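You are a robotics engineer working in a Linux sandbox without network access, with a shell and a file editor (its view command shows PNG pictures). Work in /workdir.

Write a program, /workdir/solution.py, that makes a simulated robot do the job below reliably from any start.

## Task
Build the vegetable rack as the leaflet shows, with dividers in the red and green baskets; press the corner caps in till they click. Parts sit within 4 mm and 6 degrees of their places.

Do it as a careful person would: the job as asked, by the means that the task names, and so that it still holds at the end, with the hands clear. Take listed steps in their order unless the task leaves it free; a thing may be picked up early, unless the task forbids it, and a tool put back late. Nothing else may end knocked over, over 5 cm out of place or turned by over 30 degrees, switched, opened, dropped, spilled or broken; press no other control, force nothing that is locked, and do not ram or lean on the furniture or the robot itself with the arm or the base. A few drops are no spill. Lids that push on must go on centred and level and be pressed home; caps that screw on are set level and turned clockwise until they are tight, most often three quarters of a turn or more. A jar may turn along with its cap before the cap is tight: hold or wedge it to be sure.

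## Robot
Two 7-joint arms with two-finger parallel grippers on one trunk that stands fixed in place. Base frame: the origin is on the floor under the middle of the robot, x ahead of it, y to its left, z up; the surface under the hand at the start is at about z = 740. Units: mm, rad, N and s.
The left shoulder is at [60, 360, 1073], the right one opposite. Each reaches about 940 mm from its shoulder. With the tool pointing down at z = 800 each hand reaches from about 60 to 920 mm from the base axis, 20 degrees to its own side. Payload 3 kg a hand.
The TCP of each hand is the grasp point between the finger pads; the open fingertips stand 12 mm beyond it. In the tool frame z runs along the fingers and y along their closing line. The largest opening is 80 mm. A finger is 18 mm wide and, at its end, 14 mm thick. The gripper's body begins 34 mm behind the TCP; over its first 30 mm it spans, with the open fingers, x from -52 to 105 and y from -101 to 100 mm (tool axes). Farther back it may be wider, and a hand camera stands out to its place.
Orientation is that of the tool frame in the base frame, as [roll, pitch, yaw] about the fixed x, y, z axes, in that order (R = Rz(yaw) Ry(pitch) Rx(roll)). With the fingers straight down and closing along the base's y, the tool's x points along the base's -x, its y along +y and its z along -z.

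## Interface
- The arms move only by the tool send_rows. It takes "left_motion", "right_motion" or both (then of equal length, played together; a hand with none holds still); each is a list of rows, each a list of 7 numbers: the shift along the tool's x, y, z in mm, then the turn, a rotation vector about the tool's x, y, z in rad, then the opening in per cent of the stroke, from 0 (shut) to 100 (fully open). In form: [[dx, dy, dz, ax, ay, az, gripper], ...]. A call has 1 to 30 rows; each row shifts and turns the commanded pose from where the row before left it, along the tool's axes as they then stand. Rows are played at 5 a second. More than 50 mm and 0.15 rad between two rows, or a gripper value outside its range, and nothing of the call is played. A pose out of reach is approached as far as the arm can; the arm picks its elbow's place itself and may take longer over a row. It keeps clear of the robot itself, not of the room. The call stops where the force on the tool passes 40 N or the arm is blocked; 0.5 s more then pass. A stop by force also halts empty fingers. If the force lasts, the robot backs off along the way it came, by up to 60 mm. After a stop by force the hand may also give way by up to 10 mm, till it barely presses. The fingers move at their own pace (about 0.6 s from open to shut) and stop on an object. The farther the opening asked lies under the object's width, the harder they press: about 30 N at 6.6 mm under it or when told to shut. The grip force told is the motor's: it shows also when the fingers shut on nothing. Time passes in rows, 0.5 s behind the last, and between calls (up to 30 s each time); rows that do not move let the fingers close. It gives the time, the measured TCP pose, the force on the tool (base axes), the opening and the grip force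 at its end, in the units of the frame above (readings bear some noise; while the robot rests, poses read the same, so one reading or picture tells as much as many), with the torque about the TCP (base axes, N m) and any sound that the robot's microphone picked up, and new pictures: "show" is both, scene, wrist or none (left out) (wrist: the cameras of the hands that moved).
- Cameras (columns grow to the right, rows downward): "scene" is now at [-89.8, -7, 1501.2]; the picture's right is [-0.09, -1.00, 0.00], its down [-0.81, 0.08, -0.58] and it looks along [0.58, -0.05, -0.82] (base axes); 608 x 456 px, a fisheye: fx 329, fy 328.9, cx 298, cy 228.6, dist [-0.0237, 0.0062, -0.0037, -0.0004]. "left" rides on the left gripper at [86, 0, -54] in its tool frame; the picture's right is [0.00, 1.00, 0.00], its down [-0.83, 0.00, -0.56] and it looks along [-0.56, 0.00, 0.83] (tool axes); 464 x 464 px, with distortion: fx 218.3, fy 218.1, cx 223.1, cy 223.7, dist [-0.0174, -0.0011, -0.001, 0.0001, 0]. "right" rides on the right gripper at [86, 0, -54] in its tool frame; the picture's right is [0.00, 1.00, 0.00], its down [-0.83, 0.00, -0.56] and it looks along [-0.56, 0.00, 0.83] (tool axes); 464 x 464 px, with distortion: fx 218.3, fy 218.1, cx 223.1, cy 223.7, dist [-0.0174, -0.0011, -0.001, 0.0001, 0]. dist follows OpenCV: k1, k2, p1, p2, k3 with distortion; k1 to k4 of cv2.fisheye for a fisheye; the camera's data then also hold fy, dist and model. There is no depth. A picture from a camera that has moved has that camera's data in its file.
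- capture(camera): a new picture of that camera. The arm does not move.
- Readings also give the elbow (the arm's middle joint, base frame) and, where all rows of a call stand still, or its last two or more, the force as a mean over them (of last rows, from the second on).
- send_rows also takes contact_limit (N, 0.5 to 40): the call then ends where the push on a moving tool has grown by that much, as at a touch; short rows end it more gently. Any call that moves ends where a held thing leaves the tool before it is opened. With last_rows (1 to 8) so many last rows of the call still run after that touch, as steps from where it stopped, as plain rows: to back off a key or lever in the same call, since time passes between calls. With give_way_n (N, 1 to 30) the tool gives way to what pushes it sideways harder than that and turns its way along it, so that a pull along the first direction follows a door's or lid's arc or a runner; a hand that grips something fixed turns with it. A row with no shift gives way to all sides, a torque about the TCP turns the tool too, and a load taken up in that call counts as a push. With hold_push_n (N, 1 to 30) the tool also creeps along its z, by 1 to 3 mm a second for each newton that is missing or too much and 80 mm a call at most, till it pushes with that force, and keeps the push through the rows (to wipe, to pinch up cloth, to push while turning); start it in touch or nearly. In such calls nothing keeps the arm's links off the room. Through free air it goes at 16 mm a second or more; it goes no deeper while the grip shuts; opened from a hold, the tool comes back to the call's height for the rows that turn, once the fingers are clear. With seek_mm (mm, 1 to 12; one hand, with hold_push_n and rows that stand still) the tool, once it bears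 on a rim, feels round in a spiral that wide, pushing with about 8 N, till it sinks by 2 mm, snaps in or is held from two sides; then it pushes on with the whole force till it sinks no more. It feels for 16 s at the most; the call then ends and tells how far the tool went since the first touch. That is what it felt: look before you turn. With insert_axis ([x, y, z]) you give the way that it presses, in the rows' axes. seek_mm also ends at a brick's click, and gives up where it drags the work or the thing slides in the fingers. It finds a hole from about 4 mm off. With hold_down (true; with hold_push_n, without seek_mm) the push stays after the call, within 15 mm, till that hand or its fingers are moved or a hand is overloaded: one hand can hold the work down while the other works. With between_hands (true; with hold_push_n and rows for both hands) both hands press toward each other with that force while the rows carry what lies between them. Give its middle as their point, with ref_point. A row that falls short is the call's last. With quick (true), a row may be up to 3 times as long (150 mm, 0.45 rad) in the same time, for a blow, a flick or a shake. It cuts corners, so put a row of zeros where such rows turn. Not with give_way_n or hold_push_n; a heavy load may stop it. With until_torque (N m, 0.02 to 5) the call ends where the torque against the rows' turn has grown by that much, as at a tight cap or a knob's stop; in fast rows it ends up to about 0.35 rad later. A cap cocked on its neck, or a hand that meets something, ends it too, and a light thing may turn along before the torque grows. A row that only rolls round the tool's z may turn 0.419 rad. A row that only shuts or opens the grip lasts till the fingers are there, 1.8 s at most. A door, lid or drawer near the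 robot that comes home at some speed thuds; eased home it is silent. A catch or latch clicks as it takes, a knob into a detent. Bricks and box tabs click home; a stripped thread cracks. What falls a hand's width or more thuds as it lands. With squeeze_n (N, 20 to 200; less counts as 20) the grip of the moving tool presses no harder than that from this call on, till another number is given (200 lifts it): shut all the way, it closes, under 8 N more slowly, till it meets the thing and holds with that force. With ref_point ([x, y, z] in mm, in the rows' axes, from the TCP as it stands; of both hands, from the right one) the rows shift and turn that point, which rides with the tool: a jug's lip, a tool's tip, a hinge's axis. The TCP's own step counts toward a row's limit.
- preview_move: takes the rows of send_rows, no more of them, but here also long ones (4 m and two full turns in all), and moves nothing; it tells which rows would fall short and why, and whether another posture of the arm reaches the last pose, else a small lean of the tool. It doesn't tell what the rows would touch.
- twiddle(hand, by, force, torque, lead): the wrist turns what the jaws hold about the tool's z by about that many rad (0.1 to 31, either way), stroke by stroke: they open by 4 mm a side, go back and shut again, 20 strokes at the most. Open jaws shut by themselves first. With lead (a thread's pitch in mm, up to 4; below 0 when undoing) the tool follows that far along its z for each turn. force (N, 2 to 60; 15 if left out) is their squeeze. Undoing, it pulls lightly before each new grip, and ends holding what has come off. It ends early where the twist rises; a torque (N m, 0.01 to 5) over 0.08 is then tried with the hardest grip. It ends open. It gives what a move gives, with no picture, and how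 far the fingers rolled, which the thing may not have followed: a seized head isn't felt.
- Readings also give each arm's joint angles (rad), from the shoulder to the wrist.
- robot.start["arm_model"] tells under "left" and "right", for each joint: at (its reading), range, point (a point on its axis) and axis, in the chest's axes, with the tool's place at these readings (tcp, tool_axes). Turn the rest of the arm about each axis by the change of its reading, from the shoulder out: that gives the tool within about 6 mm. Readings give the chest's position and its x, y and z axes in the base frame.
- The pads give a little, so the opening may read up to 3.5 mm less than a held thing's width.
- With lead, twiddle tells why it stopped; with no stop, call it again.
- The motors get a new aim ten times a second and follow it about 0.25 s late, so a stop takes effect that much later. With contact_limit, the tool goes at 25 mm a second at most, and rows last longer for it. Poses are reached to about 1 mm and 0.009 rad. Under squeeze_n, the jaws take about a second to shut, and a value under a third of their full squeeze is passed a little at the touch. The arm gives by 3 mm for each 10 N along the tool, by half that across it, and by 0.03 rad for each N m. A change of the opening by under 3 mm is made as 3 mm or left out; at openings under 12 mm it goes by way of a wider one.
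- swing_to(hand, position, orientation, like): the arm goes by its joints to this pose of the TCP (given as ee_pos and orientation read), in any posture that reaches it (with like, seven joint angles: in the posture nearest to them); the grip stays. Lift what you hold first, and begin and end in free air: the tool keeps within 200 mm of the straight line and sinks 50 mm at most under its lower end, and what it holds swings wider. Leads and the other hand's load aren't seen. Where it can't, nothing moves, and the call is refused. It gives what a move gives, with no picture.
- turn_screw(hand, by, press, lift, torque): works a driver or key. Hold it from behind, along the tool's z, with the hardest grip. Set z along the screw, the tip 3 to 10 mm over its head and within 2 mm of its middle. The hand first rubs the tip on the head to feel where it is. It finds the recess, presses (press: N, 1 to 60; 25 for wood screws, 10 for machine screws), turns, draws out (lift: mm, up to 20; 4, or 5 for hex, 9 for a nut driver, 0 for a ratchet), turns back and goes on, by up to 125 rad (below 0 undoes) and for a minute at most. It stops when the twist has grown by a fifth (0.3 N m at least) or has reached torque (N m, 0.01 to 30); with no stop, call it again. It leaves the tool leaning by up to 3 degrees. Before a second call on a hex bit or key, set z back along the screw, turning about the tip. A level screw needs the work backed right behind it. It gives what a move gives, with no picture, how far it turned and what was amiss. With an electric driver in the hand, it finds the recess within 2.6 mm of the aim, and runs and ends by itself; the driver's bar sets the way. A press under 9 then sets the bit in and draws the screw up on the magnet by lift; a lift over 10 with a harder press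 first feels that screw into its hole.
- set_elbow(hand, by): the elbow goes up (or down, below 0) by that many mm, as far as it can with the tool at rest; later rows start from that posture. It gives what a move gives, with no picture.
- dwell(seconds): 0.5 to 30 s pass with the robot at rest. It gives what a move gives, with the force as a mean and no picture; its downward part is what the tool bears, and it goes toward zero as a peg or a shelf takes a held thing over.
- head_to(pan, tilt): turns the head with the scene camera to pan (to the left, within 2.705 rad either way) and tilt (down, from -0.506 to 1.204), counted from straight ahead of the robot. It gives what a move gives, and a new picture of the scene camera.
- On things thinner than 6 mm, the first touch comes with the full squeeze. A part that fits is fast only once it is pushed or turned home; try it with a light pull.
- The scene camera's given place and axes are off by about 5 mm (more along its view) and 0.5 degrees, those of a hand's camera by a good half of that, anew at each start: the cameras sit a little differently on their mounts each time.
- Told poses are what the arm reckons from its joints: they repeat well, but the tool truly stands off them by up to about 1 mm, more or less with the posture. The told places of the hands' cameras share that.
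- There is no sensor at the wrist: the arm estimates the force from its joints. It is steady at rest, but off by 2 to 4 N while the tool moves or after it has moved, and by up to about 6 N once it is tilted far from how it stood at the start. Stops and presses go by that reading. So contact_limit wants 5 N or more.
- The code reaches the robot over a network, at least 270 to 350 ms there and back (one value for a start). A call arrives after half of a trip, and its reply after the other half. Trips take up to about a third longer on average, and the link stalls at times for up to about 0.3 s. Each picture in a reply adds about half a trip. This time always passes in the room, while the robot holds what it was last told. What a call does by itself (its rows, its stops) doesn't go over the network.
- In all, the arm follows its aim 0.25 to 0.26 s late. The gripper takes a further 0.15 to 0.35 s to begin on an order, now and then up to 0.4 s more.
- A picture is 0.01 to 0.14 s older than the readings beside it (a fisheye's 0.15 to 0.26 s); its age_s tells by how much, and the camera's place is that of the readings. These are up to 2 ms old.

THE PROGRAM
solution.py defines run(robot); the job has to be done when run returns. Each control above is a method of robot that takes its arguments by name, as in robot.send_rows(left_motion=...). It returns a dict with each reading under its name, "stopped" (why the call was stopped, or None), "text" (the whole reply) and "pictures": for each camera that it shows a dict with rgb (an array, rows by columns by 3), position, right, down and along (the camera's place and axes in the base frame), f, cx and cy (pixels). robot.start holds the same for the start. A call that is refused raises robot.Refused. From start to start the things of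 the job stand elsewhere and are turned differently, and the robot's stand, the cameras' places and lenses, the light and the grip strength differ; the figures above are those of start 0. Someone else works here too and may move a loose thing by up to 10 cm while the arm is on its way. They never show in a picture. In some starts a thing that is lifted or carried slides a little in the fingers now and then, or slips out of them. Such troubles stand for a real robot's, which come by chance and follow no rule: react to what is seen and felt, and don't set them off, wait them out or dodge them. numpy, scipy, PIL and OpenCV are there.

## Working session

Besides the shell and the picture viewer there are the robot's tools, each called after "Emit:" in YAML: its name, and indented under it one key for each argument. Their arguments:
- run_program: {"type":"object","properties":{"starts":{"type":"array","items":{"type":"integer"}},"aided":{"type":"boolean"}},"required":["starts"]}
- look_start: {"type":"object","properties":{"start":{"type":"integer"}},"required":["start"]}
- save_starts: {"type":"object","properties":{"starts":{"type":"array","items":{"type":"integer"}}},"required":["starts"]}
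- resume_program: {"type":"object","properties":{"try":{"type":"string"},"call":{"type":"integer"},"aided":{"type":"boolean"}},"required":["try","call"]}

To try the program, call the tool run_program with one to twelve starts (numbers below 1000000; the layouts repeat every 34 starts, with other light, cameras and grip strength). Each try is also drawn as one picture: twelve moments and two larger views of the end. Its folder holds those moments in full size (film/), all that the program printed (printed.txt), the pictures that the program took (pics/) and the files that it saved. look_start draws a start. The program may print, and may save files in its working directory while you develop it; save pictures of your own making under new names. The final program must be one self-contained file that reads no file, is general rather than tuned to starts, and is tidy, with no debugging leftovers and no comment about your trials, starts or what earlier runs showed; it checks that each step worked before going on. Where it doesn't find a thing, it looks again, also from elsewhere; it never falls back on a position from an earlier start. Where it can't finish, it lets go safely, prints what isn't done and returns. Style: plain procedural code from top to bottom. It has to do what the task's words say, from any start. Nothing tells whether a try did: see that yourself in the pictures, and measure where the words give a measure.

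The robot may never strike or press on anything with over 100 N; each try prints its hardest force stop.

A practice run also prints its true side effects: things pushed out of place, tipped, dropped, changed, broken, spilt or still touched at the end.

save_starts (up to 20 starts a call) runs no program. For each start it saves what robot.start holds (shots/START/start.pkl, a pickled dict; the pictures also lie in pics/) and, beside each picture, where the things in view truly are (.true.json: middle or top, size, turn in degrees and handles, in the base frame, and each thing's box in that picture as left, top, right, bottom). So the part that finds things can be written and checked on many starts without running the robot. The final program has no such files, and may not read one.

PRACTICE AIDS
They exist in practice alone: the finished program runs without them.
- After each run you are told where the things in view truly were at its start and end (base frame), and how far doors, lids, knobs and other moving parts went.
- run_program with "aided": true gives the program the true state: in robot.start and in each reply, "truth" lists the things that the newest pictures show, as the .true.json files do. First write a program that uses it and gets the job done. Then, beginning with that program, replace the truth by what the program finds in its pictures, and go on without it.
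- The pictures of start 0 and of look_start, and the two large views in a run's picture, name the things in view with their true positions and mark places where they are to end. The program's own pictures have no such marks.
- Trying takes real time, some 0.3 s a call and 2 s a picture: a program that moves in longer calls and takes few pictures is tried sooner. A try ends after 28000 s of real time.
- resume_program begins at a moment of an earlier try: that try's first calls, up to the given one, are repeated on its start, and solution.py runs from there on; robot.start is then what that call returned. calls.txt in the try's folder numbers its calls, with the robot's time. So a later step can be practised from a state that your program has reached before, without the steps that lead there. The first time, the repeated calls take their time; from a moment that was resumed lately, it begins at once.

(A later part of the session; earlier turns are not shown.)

```bash
cd /workdir/dev && cat e_plan.py
```

```text
# ---------------------------------------------------------------- choosing a grip

# How high a carried part is kept above things: high enough for it to slide in the jaws, where the arm's reach allows.
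HOVERS = (46, 40, 34, 28)

# turns: those that leave the part as it was.  grips: tool poses in its frame, each with a cost.
# opening and width: of the jaws round it and on it.  slant: the most that their line may slope.
# lookout: the height for a last look before gripping.  depth: how far it goes into its seat.
# slips: how far it may come to lie off its grip, along and about the level line between the jaws,
# their closing line and the way down; the likeliest case first.
HANDLING = dict.fromkeys(BASKETS, dict(
    turns=HALF_TURNS, opening=32, width=(1, 6), slant=0.2, lookout=100, depth=18,
    slips=[[5, 2, 8, 0.02, 0.04, 0.015], [5, 2, 32, 0.02, 0.12, 0.015]],
    grips=[(hanging([x, WALL[1], z], yaw, lean), abs(x) / 14 + (z + 24) / 5)
           for x, z, yaw, lean in grid((-58, -20, 0, 20, 58), (-24, -14), (0, np.pi), span(0.3, 0.075))]
    + [(hanging([WALL[0], y, -18], yaw, lean), 6)
       for y, yaw, lean in grid((-20, 0, 20), (-np.pi / 2, np.pi / 2), span(0.3, 0.075))]))
HANDLING["divider"] = dict(
    turns=HALF_TURNS + [DOWN @ turn for turn in HALF_TURNS], opening=24, width=(1.5, 6), slant=0.2, lookout=64, depth=46,
    slips=[[2, 3, 2, 0.02, 0.03, 0.02], [3, 3, 35, 0.02, 0.03, 0.02], [5, 3, 8, 0.02, 0.12, 0.02]],
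    grips=[(hanging([x, 0, z + 7 * abs(lean)], 0, lean), abs(x) / 8 + (z - 7) / 1.5)
           for x, z, lean in grid(span(25, 25), (7, 12, 19), span(0.45, 0.075))])
HANDLING["post"] = dict(
    turns=SPINS + [DOWN @ spin for spin in SPINS], opening=44, width=(12, 25), slant=0.2, lookout=55, depth=18,
    slips=[[2.4, 2, 2.4, 0.02, 0.04, 1e-4], [4, 2, 30, 0.02, 0.1, 1e-4], [5, 3, 8, 0.02, 0.2, 1e-4]],
    grips=[(hanging(z * Z, 0, lean), (z - 19) / 1.5) for z in (19, 24) for lean in span(0.9, 0.15)])
HANDLING["cap"] = dict(
    turns=SPINS, opening=37, width=(19, 27), slant=0.2, lookout=35, depth=12,
    slips=[[5, 3, 10, 0.02, 0.25, 1e-4]],
    grips=[(hanging((2 + 10 * np.cos(lean) + 9 * abs(np.sin(lean))) * Z, 0, lean) @ pose(-2 * Z), 0)
           for lean in span(1.5, 0.15)]
    + [(hanging(5 * Z, 0, side * lean) @ pose(-7 * Z), 10) for side, lean in grid((-1, 1), (1.1, 1.3, 1.55))])

# A post that has fallen over may also be taken from its side, with the fingertips, anywhere from its middle to its pin.
FALLEN_POST = dict(HANDLING["post"], opening=31, grips=HANDLING["post"]["grips"] + [
    (hanging(z * Z, 0, lean) @ pose(-short * Z), short + abs(z - 20) / 5 + 8 * (0.7 < lean < 1.3))
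    for z, short, lean in grid((0, 9, 20, 40), (6, 8.5), span(1.5, 0.15)) if abs(lean) > max(1 - z / 36, 0.5)])

# Grips to pass a part on to the other hand: a flat divider across its edges, an upturned cap by its pin.
# shown: how the part is turned when the hands meet.
PASSING = dict(
    divider=dict(HANDLING["divider"], opening=80, width=(50, 60), slant=1.1, lookout=45, depth=18,
                 slips=[[3, 2, 2, 0.03, 0.03, 0.02]], shown=[np.eye(4)],
                 grips=[(pose([x, 10.5, 0], np.pi / 2 * X) @ pose(turn=np.pi * Z), (x + 50) / 4) for x in (-50, -36)]),
    cap=dict(HANDLING["cap"], opening=34, width=(10, 16), grips=[(pose(-14 * Z), 0)],
             shown=[pose(turn=side * np.pi / 2 * X) for side in (-1, 1)]))

# Places for the shut fingers, behind a part that they are to push along x: low, or high enough to pass over a ring.
SWEEPING = dict(turns=[np.eye(4)], opening=0, slant=0.2,
                grips=[(hanging([-gap, 0, z + 9 * abs(np.sin(lean))], yaw, lean) @ pose(-12 * Z), z)
                       for gap, z, yaw, lean in grid((15, 21, 32), (1.5, 17), span(np.pi, np.pi / 2)[1:], span(0.6, 0.15))])


def clearances(heights):
    """For the fingers, the hand and the forearm: the map padded by several margins, and the cost of each's breach."""
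    floored = np.maximum(heights, BOARD)
    return [[(padded(heights, margin), cost) for margin, cost in ((0, np.inf), (4, 2), (7, 1))],
            [(padded(floored, margin), cost) for margin, cost in ((0, np.inf), (3, 20), (9, 2), (18, 1))],
            [(padded(floored, margin), cost) for margin, cost in ((55, np.inf), (68, 2), (80, 1))]]


def grip_costs(cell, hand, how, kind, T, maps, headroom):
    """For a part at T: how awkward each of its turns and grips is for this arm (infinite if impossible)."""
    poses = np.array([T @ turn @ grip for turn in how["turns"] for grip, _ in how["grips"]])
    _, bearing, _, roll, *lean = about_shoulder(hand, poses).T
    tilt = np.hypot(*lean)
    strain = np.maximum(*[abs(stretch(hand, shifted(poses, rise * Z)) - 468) for rise in (0, headroom)])
    costs = (tilt / 0.35) ** 2 + ((roll + 0.4) / 2.2) ** 4 + (np.maximum(strain - 205, 0) / 22) ** 2 + bearing ** 2
    costs[(tilt > 1.6) | (strain > 248) | (abs(roll + 0.8) > 2.7) | (abs(poses[:, 2, 1]) > how["slant"])] = np.inf
    for failed in cell["failed"][hand]:
        apart = np.linalg.norm((poses - failed)[:, :3] * [30, 30, 30, 1], axis=(1, 2))
        costs += 200 / (1 + apart) ** 1.7
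    viable = np.flatnonzero(np.isfinite(costs))
    if len(viable):
        fingers = finger_cloud(how["opening"])
        fingers = carried(poses[viable], fingers[abs(fingers[:, 1]) > 0.55 * how["opening"]])
        if how is not PASSING["divider"]:
            costs[viable[fingers[..., 2].min(1) < min(underside(kind, T), BOARD) + 1]] = np.inf
        clouds = fingers, carried(poses[viable], HAND_CLOUD), forearm_points(hand, poses[viable])
        for points, margins in zip(clouds, maps):
            for heights, cost in margins:
                costs[viable[rise_needed(heights, points) > 0]] += cost
    return costs.reshape(len(how["turns"]), -1)


def seat_pose(seat):
    return seat["base"]["pose"] @ seat["local"]


def spot_seat(T):
    """A place to set a part down at that is no part of the rack."""
    return dict(base=dict(kind=None, pose=T), local=np.eye(4))


def best_plan(cell, parts, seats, liking, how):
    """The least awkward way to bring one of the parts into one of the seats; liking adds to a pair's cost."""
    kind, before, plans = parts[0]["kind"], clearances(relief(cell)), []
    after = clearances(relief(cell, parts[0])) if len(parts) == 1 else before
    for hand in [hand for hand in SIDES if hand != cell["waiting"]]:
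        picks = [grip_costs(cell, hand, how, kind, part["pose"], before, how["lookout"]) for part in parts]
        places = [grip_costs(cell, hand, how, kind, seat_pose(seat), after, how["depth"] + HOVERS[-1])
                  for seat in seats]
        for (part, pick), (seat, place) in itertools.product(zip(parts, picks), zip(seats, places)):
            costs = pick.min(0) + place.min(0) + [cost for _, cost in how["grips"]]
            costs += distance(part["pose"], seat_pose(seat)) / 150
            n = costs.argmin()
            taken, placed = how["turns"][pick[:, n].argmin()], how["turns"][place[:, n].argmin()]
            grip = taken @ how["grips"][n][0]
            plans.append(dict(cost=costs[n] + 0.6 * (hand != cell["busy"]) + liking(part, seat), hand=hand, how=how,
                              part=part, seat=seat, grip=grip, held=inverse(grip), turn=placed @ inverse(taken)))
    return min(plans, key=lambda plan: plan["cost"])


def tool_poses(plan):
    """Where the tool takes hold of the part, and where it lets go."""
    return plan["part"]["pose"] @ plan["grip"], seat_pose(plan["seat"]) @ plan["turn"] @ plan["grip"]


def carrying_way(cell, plan, start, goal):
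    """Poses that carry the part from start to a place above the tool's goal."""
    aboves = np.array([shifted(goal, (plan["how"]["depth"] + hover) * Z) for hover in HOVERS])
    n = np.maximum(stretch(plan["hand"], aboves), EASY_STRETCH - 5).argmin()
    return route(cell, plan["hand"], start, aboves[n], plan["part"], shifted(plan["held"], (HOVERS[n] - 22) * Z))


def thinned(way):
    """Enough of a route's poses to stand for it in a preview."""
    return way[1:-2:len(way) // 11 + 1] + way[-2:]


def falls_short(cell, hand, poses):
    rows = rows_through([tool_pose(cell, hand), *poses], 40, step=2000.0, turn=2.0)
    return "fall short" in cell["robot"].preview_move(**{hand + "_motion": rows})["text"]


def first_shortfall(cell, plan):
    """The first of the plan's two tool poses that the arm can't get to, or None."""
    hand, (pick, place), poses = plan["hand"], tool_poses(plan), []
    for way, goal in ((route(cell, hand, tool_pose(cell, hand), shifted(pick, plan["how"]["lookout"] * Z)), pick),
                      (carrying_way(cell, plan, pick, place), place)):
        poses += thinned(way) + [goal]
        if falls_short(cell, hand, poses):
            log("PREVIEW", len(poses))
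            return goal
    return None


def no_liking(part, seat):
    return 0


def handling(parts):
    fallen = all(part["kind"] == "post" and abs(part["pose"][2, 2]) < 0.9 for part in parts)
    return FALLEN_POST if fallen else HANDLING[parts[0]["kind"]]


def choose(cell, parts, seats, liking=no_liking, how=None):
    """The best plan that the arm can really follow, or None."""
    for _ in range(12 if parts and seats else 0):
        plan = best_plan(cell, parts, seats, liking, how or handling(parts))
        log("PLAN", plan["part"]["kind"], plan["hand"], round(plan["cost"], 1), plan["part"]["pose"][:3, 3], seat_pose(plan["seat"])[:3, 3], about_shoulder(plan["hand"], np.array(tool_poses(plan)))[:, 3:].ravel(), plan["grip"][:3, 3])
        if not np.isfinite(plan["cost"]):
            break
        make_room(cell, plan["hand"])
        if first_shortfall(cell, plan) is None:
            return plan
        park(cell, plan["hand"])
        shortfall = first_shortfall(cell, plan)
        if shortfall is None:
            return plan
        cell["failed"][plan["hand"]].append(shortfall)
    return None
```

```bash
cd /workdir/dev && cat f_job.py z_debug.py mk.sh nl.sh sm.py
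```

```text
# ---------------------------------------------------------------- moving one part

def holds(cell, plan):
    least, most = plan["how"]["width"]
    return cell["opening"][plan["hand"]] == 0 and least < jaw_width(cell, plan["hand"]) < most


def pick_up(cell, plan):
    """Look closely at the part, and take hold of it where it is now."""
    hand, how, part = plan["hand"], plan["how"], plan["part"]
    kind = part["kind"]
    cell["busy"], cell["opening"][hand] = hand, how["opening"]
    travel(cell, hand, shifted(tool_poses(plan)[0], how["lookout"] * Z))
    T, quality = settle([look(cell, hand)], kind, part["pose"], 6, all_but(cell, part))
    log("PRE", kind, round(quality, 2), T[:3, 3] - part["pose"][:3, 3], check(kind, T))
    if quality > SURE:
        part["pose"] = T
    elif quality < 0.3 or not part["searched"]:
        raise Hitch(f"the {NAMES[kind]} wasn't seen where it had been")
    plan["origin"], goal = part["pose"], tool_poses(plan)[0]
    follow(cell, hand, [shifted(goal, (how["lookout"] - 10) * Z), goal], 5.0, contact_limit=9)
    if distance(tool_pose(cell, hand), goal) > 4:
        lift(cell, hand, 5)
        follow(cell, hand, [goal], 5.0, contact_limit=11)
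    if distance(tool_pose(cell, hand), goal) < 4:
        set_jaws(cell, hand, 0)
    if not holds(cell, plan):
        log("NOTE missed", distance(tool_pose(cell, hand), goal), jaw_width(cell, hand))
        cell["failed"][hand].append(goal)
        raise Hitch(f"the {NAMES[kind]} wasn't gripped")


def take_aim(cell, plan):
    """With the part above its seat: measure how it lies in the hand and where the rack stands."""
    part, base, view = plan["part"], plan["seat"]["base"], look(cell, plan["hand"])
    kind, expected, closing = part["kind"], view["tool"] @ plan["held"], view["tool"][:3, 1]
    if not holds(cell, plan):
        raise Hitch(f"the {NAMES[kind]} slipped out")
    level = unit(np.cross(Z, closing))
    axes, part["pose"], bar = np.column_stack([level, closing, np.cross(level, closing)]), expected, LIKELY
    for slip in plan["how"]["slips"]:
        T, quality = fit([view], kind, expected, slip, (), axes)
        if quality > bar:
            part["pose"] = T
        bar = max(bar, 0.65, quality + 0.15)
        if bar > 0.95:
            break
    log("HELD", kind, round(max(bar - .15, 0), 2), (inverse(view["tool"]) @ part["pose"] - plan["held"])[:3, 3], turn_of(inverse(view["tool"]) @ part["pose"] @ inverse(plan["held"])), check(kind, part["pose"]))
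    plan["held"] = inverse(view["tool"]) @ part["pose"]
    if base["kind"] in BASKETS and kind not in BASKETS:
        T, quality = fit([view], base["kind"], base["pose"], [6, 6, 2, 0.008, 0.008, 0.03], all_but(cell, base))
        log("RACK", base["kind"], round(quality, 2), T[:3, 3] - base["pose"][:3, 3], round(heading(T) - heading(base["pose"]), 3), check(base["kind"], T))
        if quality < 0.5:
            raise Hitch("the rack wasn't seen where it had been")
        shift_rack(cell, base, T)


def tool_over(plan, height):
    """The tool's pose that has the held part this high above its seat."""
    return shifted(seat_pose(plan["seat"]), height * Z) @ plan["turn"] @ inverse(plan["held"])


def height_left(cell, plan):
    return (tool_pose(cell, plan["hand"]) @ plan["held"] - seat_pose(plan["seat"]))[2, 3]


def carry(cell, plan):
    follow(cell, plan["hand"], carrying_way(cell, plan, tool_pose(cell, plan["hand"]), tool_over(plan, 0)))


def feel_for_hole(cell, hand):
    """With the held part resting on its seat's rim: feel round till it sinks in."""
    down = -tool_pose(cell, hand)[2, :3]
    with contextlib.suppress(Hitch):
        play(cell, hand, [[0] * 7] * 5, hold_push_n=9, seek_mm=7, insert_axis=down.tolist())


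def insert(cell, plan):
    """Carry the held part to its seat and push it home.

    If it meets the rim, the hole is felt for; if that fails too, the grip is trusted in place of the picture.
    """
    hand, part, depth = plan["hand"], plan["part"], plan["how"]["depth"]
    carry(cell, plan)
    for feel, trust_grip in ((False, False), (True, False), (True, True), (True, False)):
        aim = tool_over(plan, 0)
        take_aim(cell, plan)
        if distance(aim, tool_over(plan, 0)) > 5:
            follow(cell, hand, [tool_over(plan, depth + 16)])
            take_aim(cell, plan)
        if trust_grip:
            plan["held"] = inverse(plan["grip"])
        follow(cell, hand, [tool_over(plan, max(depth + 12, height_left(cell, plan) * trust_grip))], 15.0)
        touched = follow(cell, hand, [tool_over(plan, -9)], 4.0, contact_limit=8)
        if feel and touched and height_left(cell, plan) > depth - 7:
            log("NOTE feel", height_left(cell, plan).round(1))
            feel_for_hole(cell, hand)
        left = height_left(cell, plan)
        log("DOWN", part["kind"], feel, touched, left.round(1))
        if left < depth - 7 and (touched or left > -7):
            if plan["seat"]["base"]["kind"] and (left > 2.5 or part["kind"] == "cap"):
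                lift(cell, hand, -max(left, 0) - 9, 3.0, contact_limit=18)
                log("PUSH", height_left(cell, plan).round(1), cell["clicks"])
            part["pose"] = seat_pose(plan["seat"]) @ plan["turn"]
            return
        lift(cell, hand, max(depth - left, 0) + 16)
    raise Hitch(f"the {NAMES[part['kind']]} won't go in")


def let_go(cell, plan):
    set_jaws(cell, plan["hand"], plan["how"]["opening"])
    lift(cell, plan["hand"], 50)


def press_cap(cell, hand, cap):
    """Press a cap with the tips of the shut fingers until it clicks."""
    clicks, above = cell["clicks"], tool_pose(cell, hand)
    set_jaws(cell, hand, 0)
    follow(cell, hand, [shifted(above, cap["pose"][:3, 3] + 28 * Z - apply(above, 10 * Z))])
    for force in (20, 32):
        if cell["clicks"] == clicks:
            lift(cell, hand, -27, 3.0, contact_limit=force)
            lift(cell, hand, 12)
    follow(cell, hand, [above])
    log("NOTE pressed", cell["clicks"] - clicks)


def look_across(cell, hand, T):
    """A picture of an upright divider's face."""
    poses = np.array([hanging(T[:3, 3] + 75 * Z, heading(T) + side * np.pi / 2) for side in (-1, 1)])
    return look_from(cell, hand, poses[abs(about_shoulder(hand, poses)[:, 3] + 0.4).argmin()], T[:3, 3])


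def sits_home(cell, views, part):
    T, agreement = fit(views, part["kind"], part["pose"], [3, 3, 8, 0.03, 0.03, 0.02], all_but(cell, part))
    off = inverse(part["pose"]) @ T
    log("HOME", part["kind"], round(agreement, 2), off[:3, 3], turn_of(off), check(part["kind"], T))
    enough = 0.75 if part["kind"] == "divider" else 0.5
    return agreement > enough and abs(off[2, 3]) < 3.5 and np.hypot(*off[:2, 3]) < 6 and off[2, 2] > np.cos(0.08)


def deliver(cell, plan):
    """Put the held part in its seat, let go, and see that a part of the rack sits as it should."""
    hand, part, seat, clicks = plan["hand"], plan["part"], plan["seat"], cell["clicks"]
    insert(cell, plan)
    let_go(cell, plan)
    if seat["base"]["kind"]:
        if part["kind"] == "cap" and cell["clicks"] == clicks:
            press_cap(cell, hand, part)
        view = look_across(cell, hand, part["pose"]) if part["kind"] == "divider" else look(cell, hand)
        if not (sits_home(cell, [view], part) or sits_home(cell, views_round(cell, part["pose"][:3, 3] - 20 * Z), part)):
            raise Hitch(f"the {NAMES[part['kind']]} doesn't sit in its place")
        part["fitted"] = seat["filled"] = True


def find_again(cell, part, spot):
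    """Find the rack and a part that has got away. As that may stand anywhere, the arms keep higher meanwhile."""
    cell["parts"], cell["allowance"] = all_but(cell, part), 10 if part["kind"] == "cap" else 70
    persist(find_rack, cell)
    persist(search, cell, part["kind"], [spot])
    cell["allowance"] = 0


def recover(cell, plan):
    """After a hitch: set down what the hand still holds, and find the rack and the part anew."""
    hand, part = plan["hand"], plan["part"]
    spot = part["pose"][:3, 3]
    if "blocked" in (cell["reading"]["stopped"] or ""):
        cell["failed"][hand] += [tool_poses(plan)[holds(cell, plan)]] * 10
    if holds(cell, plan):
        cell["failed"][hand].append(tool_poses(plan)[1])
        spot = plan["origin"][:3, 3]
        try:
            insert(cell, dict(plan, seat=spot_seat(plan["origin"]), turn=np.eye(4)))
        except Hitch:
            if holds(cell, plan):
                lift(cell, hand, TABLE - tool_pose(cell, hand)[2, 3], 5.0, contact_limit=8)
    if cell["opening"][hand] == 0:
        spot = (tool_pose(cell, hand) @ plan["held"])[:3, 3]
    with contextlib.suppress(Hitch):
        let_go(cell, plan)
    find_again(cell, part, spot)


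def transfer(cell, parts, seats, liking=no_liking):
    """Bring one of the parts into one of the seats. Returns whether there was a way to."""
    plan = choose(cell, parts, seats, liking)
    if plan:
        try:
            pick_up(cell, plan)
            deliver(cell, plan)
        except Hitch as hitch:
            log("HITCH", hitch)
            recover(cell, plan)
            raise
    return bool(plan)


def persist(action, *arguments):
    """Do the action, beginning again after each hitch."""
    for _ in range(10):
        try:
            return action(*arguments)
        except Hitch as hitch:
            print(f"Trying again, as {hitch}.")
    raise Failure("a step keeps going wrong")


# ---------------------------------------------------------------- parts that lie awkwardly

def stands(cell, kind):
    """Free places to set a part down at: for a basket beside the rack, else in a holder; a cap fits a post's ring."""
    if kind in BASKETS:
        rack, heights = parts_of(cell, "red")[0]["pose"], padded(relief(cell, parts_of(cell, kind)[0]), 8)
        poses = [shifted(rack, [x, y, BOARD + BASKET_HEIGHT - RED_RIM])
                 for x, y in grid((-15, 15), (-330, -270, 270, 330))]
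        return [spot_seat(T) for T in poses if heights[map_cells(apply(T, SHAPES[kind]["cloud"]))].max() < BOARD]
    shape = "divider" if kind == "divider" else "post"
    heights, outline = padded(relief(cell), 0), box_points(HOLDERS[shape], 4.0)
    poses = [holder["pose"] for holder in cell["holders"] if holder["kind"] == shape
             and heights[map_cells(apply(holder["pose"], outline))].max() < HOLDER_TOP + 3]
    return [spot_seat(pose([*T[:2, 3], RING_TOP]) if kind == "cap" else T) for T in poses]


def rate_stops(cell, kind, stops, seats):
    """Note at each place to set a part down at how awkward the way on from there to a seat is."""
    for stop in stops:
        onward = best_plan(cell, [dict(kind=kind, pose=seat_pose(stop))], seats, no_liking, HANDLING[kind])
        stop["onward"] = 10 + min(onward["cost"], 60)
    return stops


def way_on(part, seat):
    return seat.get("onward", 0)


def regrip(cell, parts, seats):
    """Set a part down on the way, so that another grip gets it to a seat."""
    kind = parts[0]["kind"]
    return transfer(cell, parts, rate_stops(cell, kind, stands(cell, kind), seats), way_on)


def hand_over(cell, parts, seats):
    """Pick up a flat divider or an upturned cap, and pass it to the other hand, which takes it to a seat."""
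    kind, middle = parts[0]["kind"], parts_of(cell, "red")[0]["pose"][1, 3]
    meetings = [spot_seat(pose([x, middle, z], yaw * Z) @ shown)
                for x, z, yaw in grid((420, 500), (1020, 1180), span(0.4, 0.4)) for shown in PASSING[kind]["shown"]]
    plan = giving = choose(cell, parts, meetings, how=PASSING[kind])
    if not giving:
        return False
    giver, part, stops = giving["hand"], giving["part"], rate_stops(cell, kind, stands(cell, kind), seats)
    try:
        pick_up(cell, giving)
        carry(cell, giving)
        follow(cell, giver, [tool_over(giving, 0)])
        part["pose"], cell["waiting"] = tool_pose(cell, giver) @ giving["held"], giver
        taking = choose(cell, [part], seats + stops, way_on)
        if not taking:
            raise Hitch(f"the other hand can't take the {kind}")
        pick_up(cell, taking)
        plan = taking
        set_jaws(cell, giver, giving["how"]["opening"])
        follow(cell, giver, [tool_pose(cell, giver) @ pose(-110 * Z)])
        cell["waiting"], plan["origin"] = None, seat_pose([*stops, plan["seat"]][0])
        park(cell, giver)
        deliver(cell, plan)
    except Hitch as hitch:
        log("HITCH", hitch)
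        if cell["waiting"] and plan is giving:
            set_jaws(cell, other_hand(giver), 40)
            park(cell, other_hand(giver))
        cell["waiting"] = None
        recover(cell, plan)
        raise
    return True


def clear_round(cell, parts, seats):
    """Move a standing part that keeps the hand from these parts to an empty holder farther off."""
    goals = seats + stands(cell, parts[0]["kind"])
    for other in loose(cell, "divider") + loose(cell, "post") + loose(cell, "cap"):
        apart, without = gap(other["pose"], parts), dict(cell, parts=all_but(cell, other))
        if 0 < apart < 170 and np.isfinite(best_plan(without, parts, goals, no_liking, handling(parts))["cost"]):
            stops = [stop for stop in stands(cell, other["kind"]) if gap(seat_pose(stop), parts) > apart + 30]
            if transfer(cell, [other], stops, lambda _, stop: -gap(seat_pose(stop), parts) / 15):
                return True
    return False


def openness(heights, level, enough):
    """A map of how far each spot is from anything that rises above the level."""
    return np.minimum(MAP_CELL * cv2.distanceTransform(np.uint8(heights < level), cv2.DIST_L2, 3), enough)


def sweeps(cell, part):
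    """The hands and tool paths that can push the part, with the way that it goes; the most useful first."""
    kind, middle, rest = part["kind"], part["pose"][:3, 3], relief(cell, part)
    cloud, maps, options = apply(part["pose"], SHAPES[kind]["cloud"]), clearances(relief(cell)), []
    floor, rack = cloud[:, 2].min(), parts_of(cell, "red")[0]["pose"][:2, 3]
    room = openness(rest, floor + 25, 130) + openness(rest, floor + 5, 45)
    for spin, hand in itertools.product(SPINS, SIDES):
        way = spin[:3, 0]
        rear, end = shifted(spin, [*(middle + way * ((cloud - middle) @ way).min())[:2], floor]), middle + 70 * way
        costs = grip_costs(cell, hand, SWEEPING, kind, rear, maps, 0)[0] - room[map_cells(end)] / 3
        costs += np.maximum(abs(end[:2] - rack + [75, 0]) - [135, 360], 0).sum() / 2
        if rise_needed(rest, cloud + np.arange(10, 80, 10)[:, None, None] * way).max() < 4:
            options += [(cost + z, hand, way, rear @ grip) for cost, (grip, z) in zip(costs, SWEEPING["grips"])
                        if np.isfinite(cost) and z < np.ptp(cloud[:, 2])]
    fingers, body = padded(rest, 0), padded(np.maximum(rest, BOARD), 3)
    for _, hand, way, start in sorted(options, key=lambda option: option[0]):
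        path = np.array([shifted(start, gone * way) for gone in range(0, 101, 20)])
        if max(rise_needed(fingers, carried(path, finger_cloud(0))).max(),
               rise_needed(body, carried(path, HAND_CLOUD)).max()) < 0:
            yield hand, path, way


def sweep(cell, parts, seats):
    """Push a part that no grip gets at into the open, with the shut fingers."""
    for hand, path, way in itertools.islice(sweeps(cell, parts[0]), 60):
        approach = route(cell, hand, tool_pose(cell, hand), shifted(path[0], 35 * Z))
        if falls_short(cell, hand, [*thinned(approach), path[0], path[-1]]):
            continue
        log("NOTE sweep", hand, way, path[0][:3, 3], path[0][:3, 2])
        make_room(cell, hand)
        cell["opening"][hand] = 0
        cell["failed"][hand].append(path[0])
        follow(cell, hand, approach[1:])
        with contextlib.suppress(Hitch):
            if not follow(cell, hand, [path[0]], 5.0, contact_limit=9):
                follow(cell, hand, [path[-1]], 5.0, contact_limit=9)
            lift(cell, hand, 50)
        find_again(cell, parts[0], parts[0]["pose"][:3, 3] + 70 * way)
        return True
    return False


def pick_cost(cell, cap, maps):
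    return min(grip_costs(cell, hand, HANDLING["cap"], "cap", cap["pose"], maps, 35).min() for hand in SIDES)


def boxed_in(cell, limit=8):
    """The caps that the finished rack would make hard to get at, and those of them that are easier to take now."""
    heights = cell["fixtures"].copy()
    tower = box_points(box(-116, 116, -71, 71, 0, RACK_TOP - RED_RIM), 3.0)
    add_to_map(heights, apply(parts_of(cell, "red")[0]["pose"], tower))
    maps, caps, free = [clearances(h) for h in (cell["fixtures"], relief(cell), heights)], [], []
    for cap in loose(cell, "cap"):
        at_best, now, at_last = (pick_cost(cell, cap, margins) for margins in maps)
        if at_last > at_best + 2:
            caps.append(cap)
            if now < min(limit, at_last):
                free.append(cap)
    return caps, free


def make_way(cell, last_chance):
    """Move a cap that the rack would box in to the farthest empty ring."""
    rack, caps = parts_of(cell, "red")[0]["pose"], boxed_in(cell, 40 if last_chance else 8)[1]
    rings = [ring for ring in stands(cell, "cap") if distance(seat_pose(ring), rack) > 240]
    transfer(cell, caps, rings, lambda cap, ring: -distance(seat_pose(ring), rack) / 15)


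# ---------------------------------------------------------------- the leaflet's steps

STEPS = (("divider", "red"), ("post", "red"), ("yellow", "red"), ("post", "yellow"),
         ("green", "yellow"), ("divider", "green"), ("cap", "green"))


def seats_on(basket, kind):
    if kind in BASKETS:
        places = [pose((POST_BODY + BASKET_HEIGHT) * Z)]
    elif kind == "divider":
        places = [pose([x, 0, DIVIDER_HALF[2] - BASKET_FLOOR], np.pi / 2 * Z) for x in SLOTS]
    else:
        places = [pose([x, y, POST_BODY / 2 if kind == "post" else 0]) for x, y in SOCKETS]
    return [dict(base=basket, local=place, filled=False) for place in places]


def loose(cell, kind):
    return [part for part in parts_of(cell, kind) if not part["fitted"]]


def gap(T, parts, default=0):
    return min([distance(T, part["pose"]) for part in parts], default=default)


def fit_one(cell, kind, seats, caps_matter):
    """Fill one of the seats: with a part that has strayed, else with one that is in a stray's way, else with any.

    Seats next to a stray or a cap that would be boxed in are filled last.
    """
    caps, free = boxed_in(cell) if caps_matter else ([], [])
    parts = loose(cell, kind)
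    strays = [part for part in parts if part["searched"]]
    beside = [part for part in parts if not part["searched"] and gap(part["pose"], strays, np.inf) < 140]

    def liking(part, seat):
        hemmed_in = caps if part["searched"] else caps + strays
        taking = -distance(part["pose"], seat["base"]["pose"]) if free else gap(part["pose"], hemmed_in)
        return (taking - gap(seat_pose(seat), hemmed_in)) / 15

    direct = functools.partial(transfer, liking=liking)
    ways = [direct] + [regrip] * (kind != "divider") + [hand_over] * (kind in PASSING)
    options = [*itertools.product(ways, [strays]), (direct, beside), (clear_round, strays), (sweep, strays),
               *itertools.product(ways + [sweep], [parts])]
    if not any(chosen and way(cell, chosen, seats) for way, chosen in options):
        raise Failure(f"no grip gets a {NAMES[kind]} to its place")
    if not any(seat["filled"] for seat in seats):
        raise Hitch(f"the {NAMES[kind]} needs a new grip")


def do_step(cell, kind, carrier):
    seats, caps_matter = seats_on(parts_of(cell, carrier)[0], kind), (kind, carrier) == ("post", "red")
    while seats:
        persist(fit_one, cell, kind, seats, caps_matter)
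        seats = [seat for seat in seats if not seat["filled"]]
        if caps_matter:
            persist(make_way, cell, len(seats) < 2)


def run(robot):
    cell = dict(robot=robot, reading=robot.start, parts=[], holders=[], clicks=0, busy=None, waiting=None, allowance=0,
                fixtures=np.full(MAP_SIZE, 1020, np.float32), opening=dict.fromkeys(SIDES, 80),
                mounts=dict.fromkeys(SIDES, np.eye(4)), failed={hand: [] for hand in SIDES})
    steps = list(STEPS)
    try:
        persist(survey, cell)
        _pickle.dump({k: v for k, v in cell.items() if k in ("mounts", "parts", "holders")} | dict(fixtures=cell["fixtures"].astype(np.int16)), open("survey.pkl", "wb"))
        while steps:
            do_step(cell, *steps[0])
            steps.pop(0)
        print(f"The rack is built; {cell['clicks']} clicks were heard.")
    except (Failure, robot.Refused) as trouble:
        left_over = ", ".join(f"{NAMES[kind]}{'s' * (kind not in BASKETS)} on the {NAMES[carrier]}"
                              for kind, carrier in steps)
        print(f"Stopped, as {trouble}. Not done: {left_over}.")
    for hand in SIDES:
        try:
            park(cell, hand)
        except (Hitch, robot.Refused) as trouble:
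            print(f"The {hand} arm isn't parked, as {trouble}.")


# ======== development only ========
import pickle as _pickle, time as _time
_LOG = open('log.txt', 'w'); _REC = []
def log(*a): print(*a, file=_LOG, flush=True)
np.set_printoptions(precision=2, suppress=True, linewidth=200)
_TRUTH = [None]
def check(kind, T):
    things = [t for t in _TRUTH[0] or [] if kind in t['name']]
    if not things: return ''
    c = apply(T, [0, 0, -25 if kind in BASKETS else 1.5 if kind == 'cap' else 0])
    t = min(things, key=lambda t: np.linalg.norm(c - t['centre']))
    return f"| err {c - t['centre']} tilt {np.degrees(np.arccos(min(1, abs(T[2, 2])))):.0f}/{t['tilt']}"
class _Spy:
    def __init__(s, robot): s.r = robot; s.start = robot.start; s.Refused = robot.Refused; s.n = 0; s.last = robot.start
    def __getattr__(s, name):
        def call(**k):
            r = getattr(s.r, name)(**k); s.n += 1
            h = 'left' if 'left_motion' in k else 'right' if 'right_motion' in k else k.get('hand')
            extra = [l[:160] for l in r['text'].split('\n') if not l.startswith(('left_', 'right_', 'time', 'chest', 'head', 'truth', 'left joints', 'right joints', 'pictures'))]
            if 'left_ee_pos' in r: s.last = r
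            if name == 'send_rows':
                log(s.n, h[0], len(k[h + '_motion']), k.get('contact_limit', ''), 't', r['time'], r[h + '_ee_pos'], r[h + '_orientation'], 'F', r[h + '_ft_force'], 'w', r[h + '_gripper_width'], 'q', np.array(r[h + '_joint angles']), *extra)
            elif name != 'preview_move': log(s.n, name, k.get('camera', ''), *extra[:2])
            if r.get('pictures'): _TRUTH[0] = r.get('truth')
            for c in r.get('pictures', {}):
                _REC.append(dict(tag='', n=s.n, cam=c, truth=r.get('truth'), **{a: b for a, b in s.last.items() if a.startswith(('left_', 'right_'))}))
                _pickle.dump(_REC, open('rec.pkl', 'wb'))
            return r
        return call
_run = run
def run(robot):
    t = _time.time()
    try: _run(_Spy(robot))
    finally: log('cpu', _time.process_time(), 'real', _time.time() - t)
#!/bin/bash
cd /workdir/dev; cat "$@" > ../solution.py; python3 -m py_compile ../solution.py && echo built
#!/bin/bash
# non-call lines of a log: nl.sh run [tail]
grep -n -v "^[0-9]* \(l\|r\|capture\|swing_to\|head_to\) " /workdir/runs/$1/log.txt | grep -v ":FIND\|:CAL" | tail -${2:-20} | sed 's/np.float64//g; s/array//g; s/np.True_/T/g; s/np.False_/F/g; s/  */ /g; s/[()]//g' | cut -c1-${3:-250}
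import sys,re,glob,numpy as np
def nums(s): return [float(x) for x in re.findall(r'-?\d+\.?\d*(?:e-?\d+)?',s)]
for run in sorted(sum([glob.glob('/workdir/runs/'+a+'*') for a in sys.argv[1:]],[])):
    try: L=open(run+'/log.txt').read().split('\n')
    except Exception: continue
    out=[];Q={}
    for n,l in enumerate(L):
        l=re.sub(' +',' ',l); w=l.split(' '); bad=False
        if w[0] in('PRE','HELD','RACK','HOME','CAL'):
            q=float(w[2]); v=nums(l[l.index('['):].split('|')[0])
            if not(w[0]=='RACK' and q==0): Q.setdefault(w[0],[]).append(q); bad=q<.6
            if w[0]!='CAL': bad|=max(map(abs,v[:3]))>(4 if w[0] in('RACK','PRE') else 3)
            if w[0] in('HELD','HOME'): bad|=max(map(abs,v[3:6]))>.05
        elif w[0]=='DOWN': bad='(0, 0) True' not in l or abs(float(w[-1]))>3
        elif w[0]=='FIND': bad=.5<float(w[2])<.68 and w[1] not in('yellow','green')
        elif w[0] in('HITCH','PREVIEW','NOTE'): bad=True
        elif w[0].isdigit(): bad=('stopped' in l and 'as much as was asked' not in l) or ('heard' in l and 'snap' not in l) or 'reach' in l
        if bad: out.append(f'   {n+1}: '+(l[:190] if not w[0].isdigit() else ' '.join(w[:9])+' '+l[l.rindex(']'):][:120]))
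    print(run.split('/')[-1],L[-2][:40],{k:min(v) for k,v in Q.items()}); print('\n'.join(out[:14])) if out else None
```

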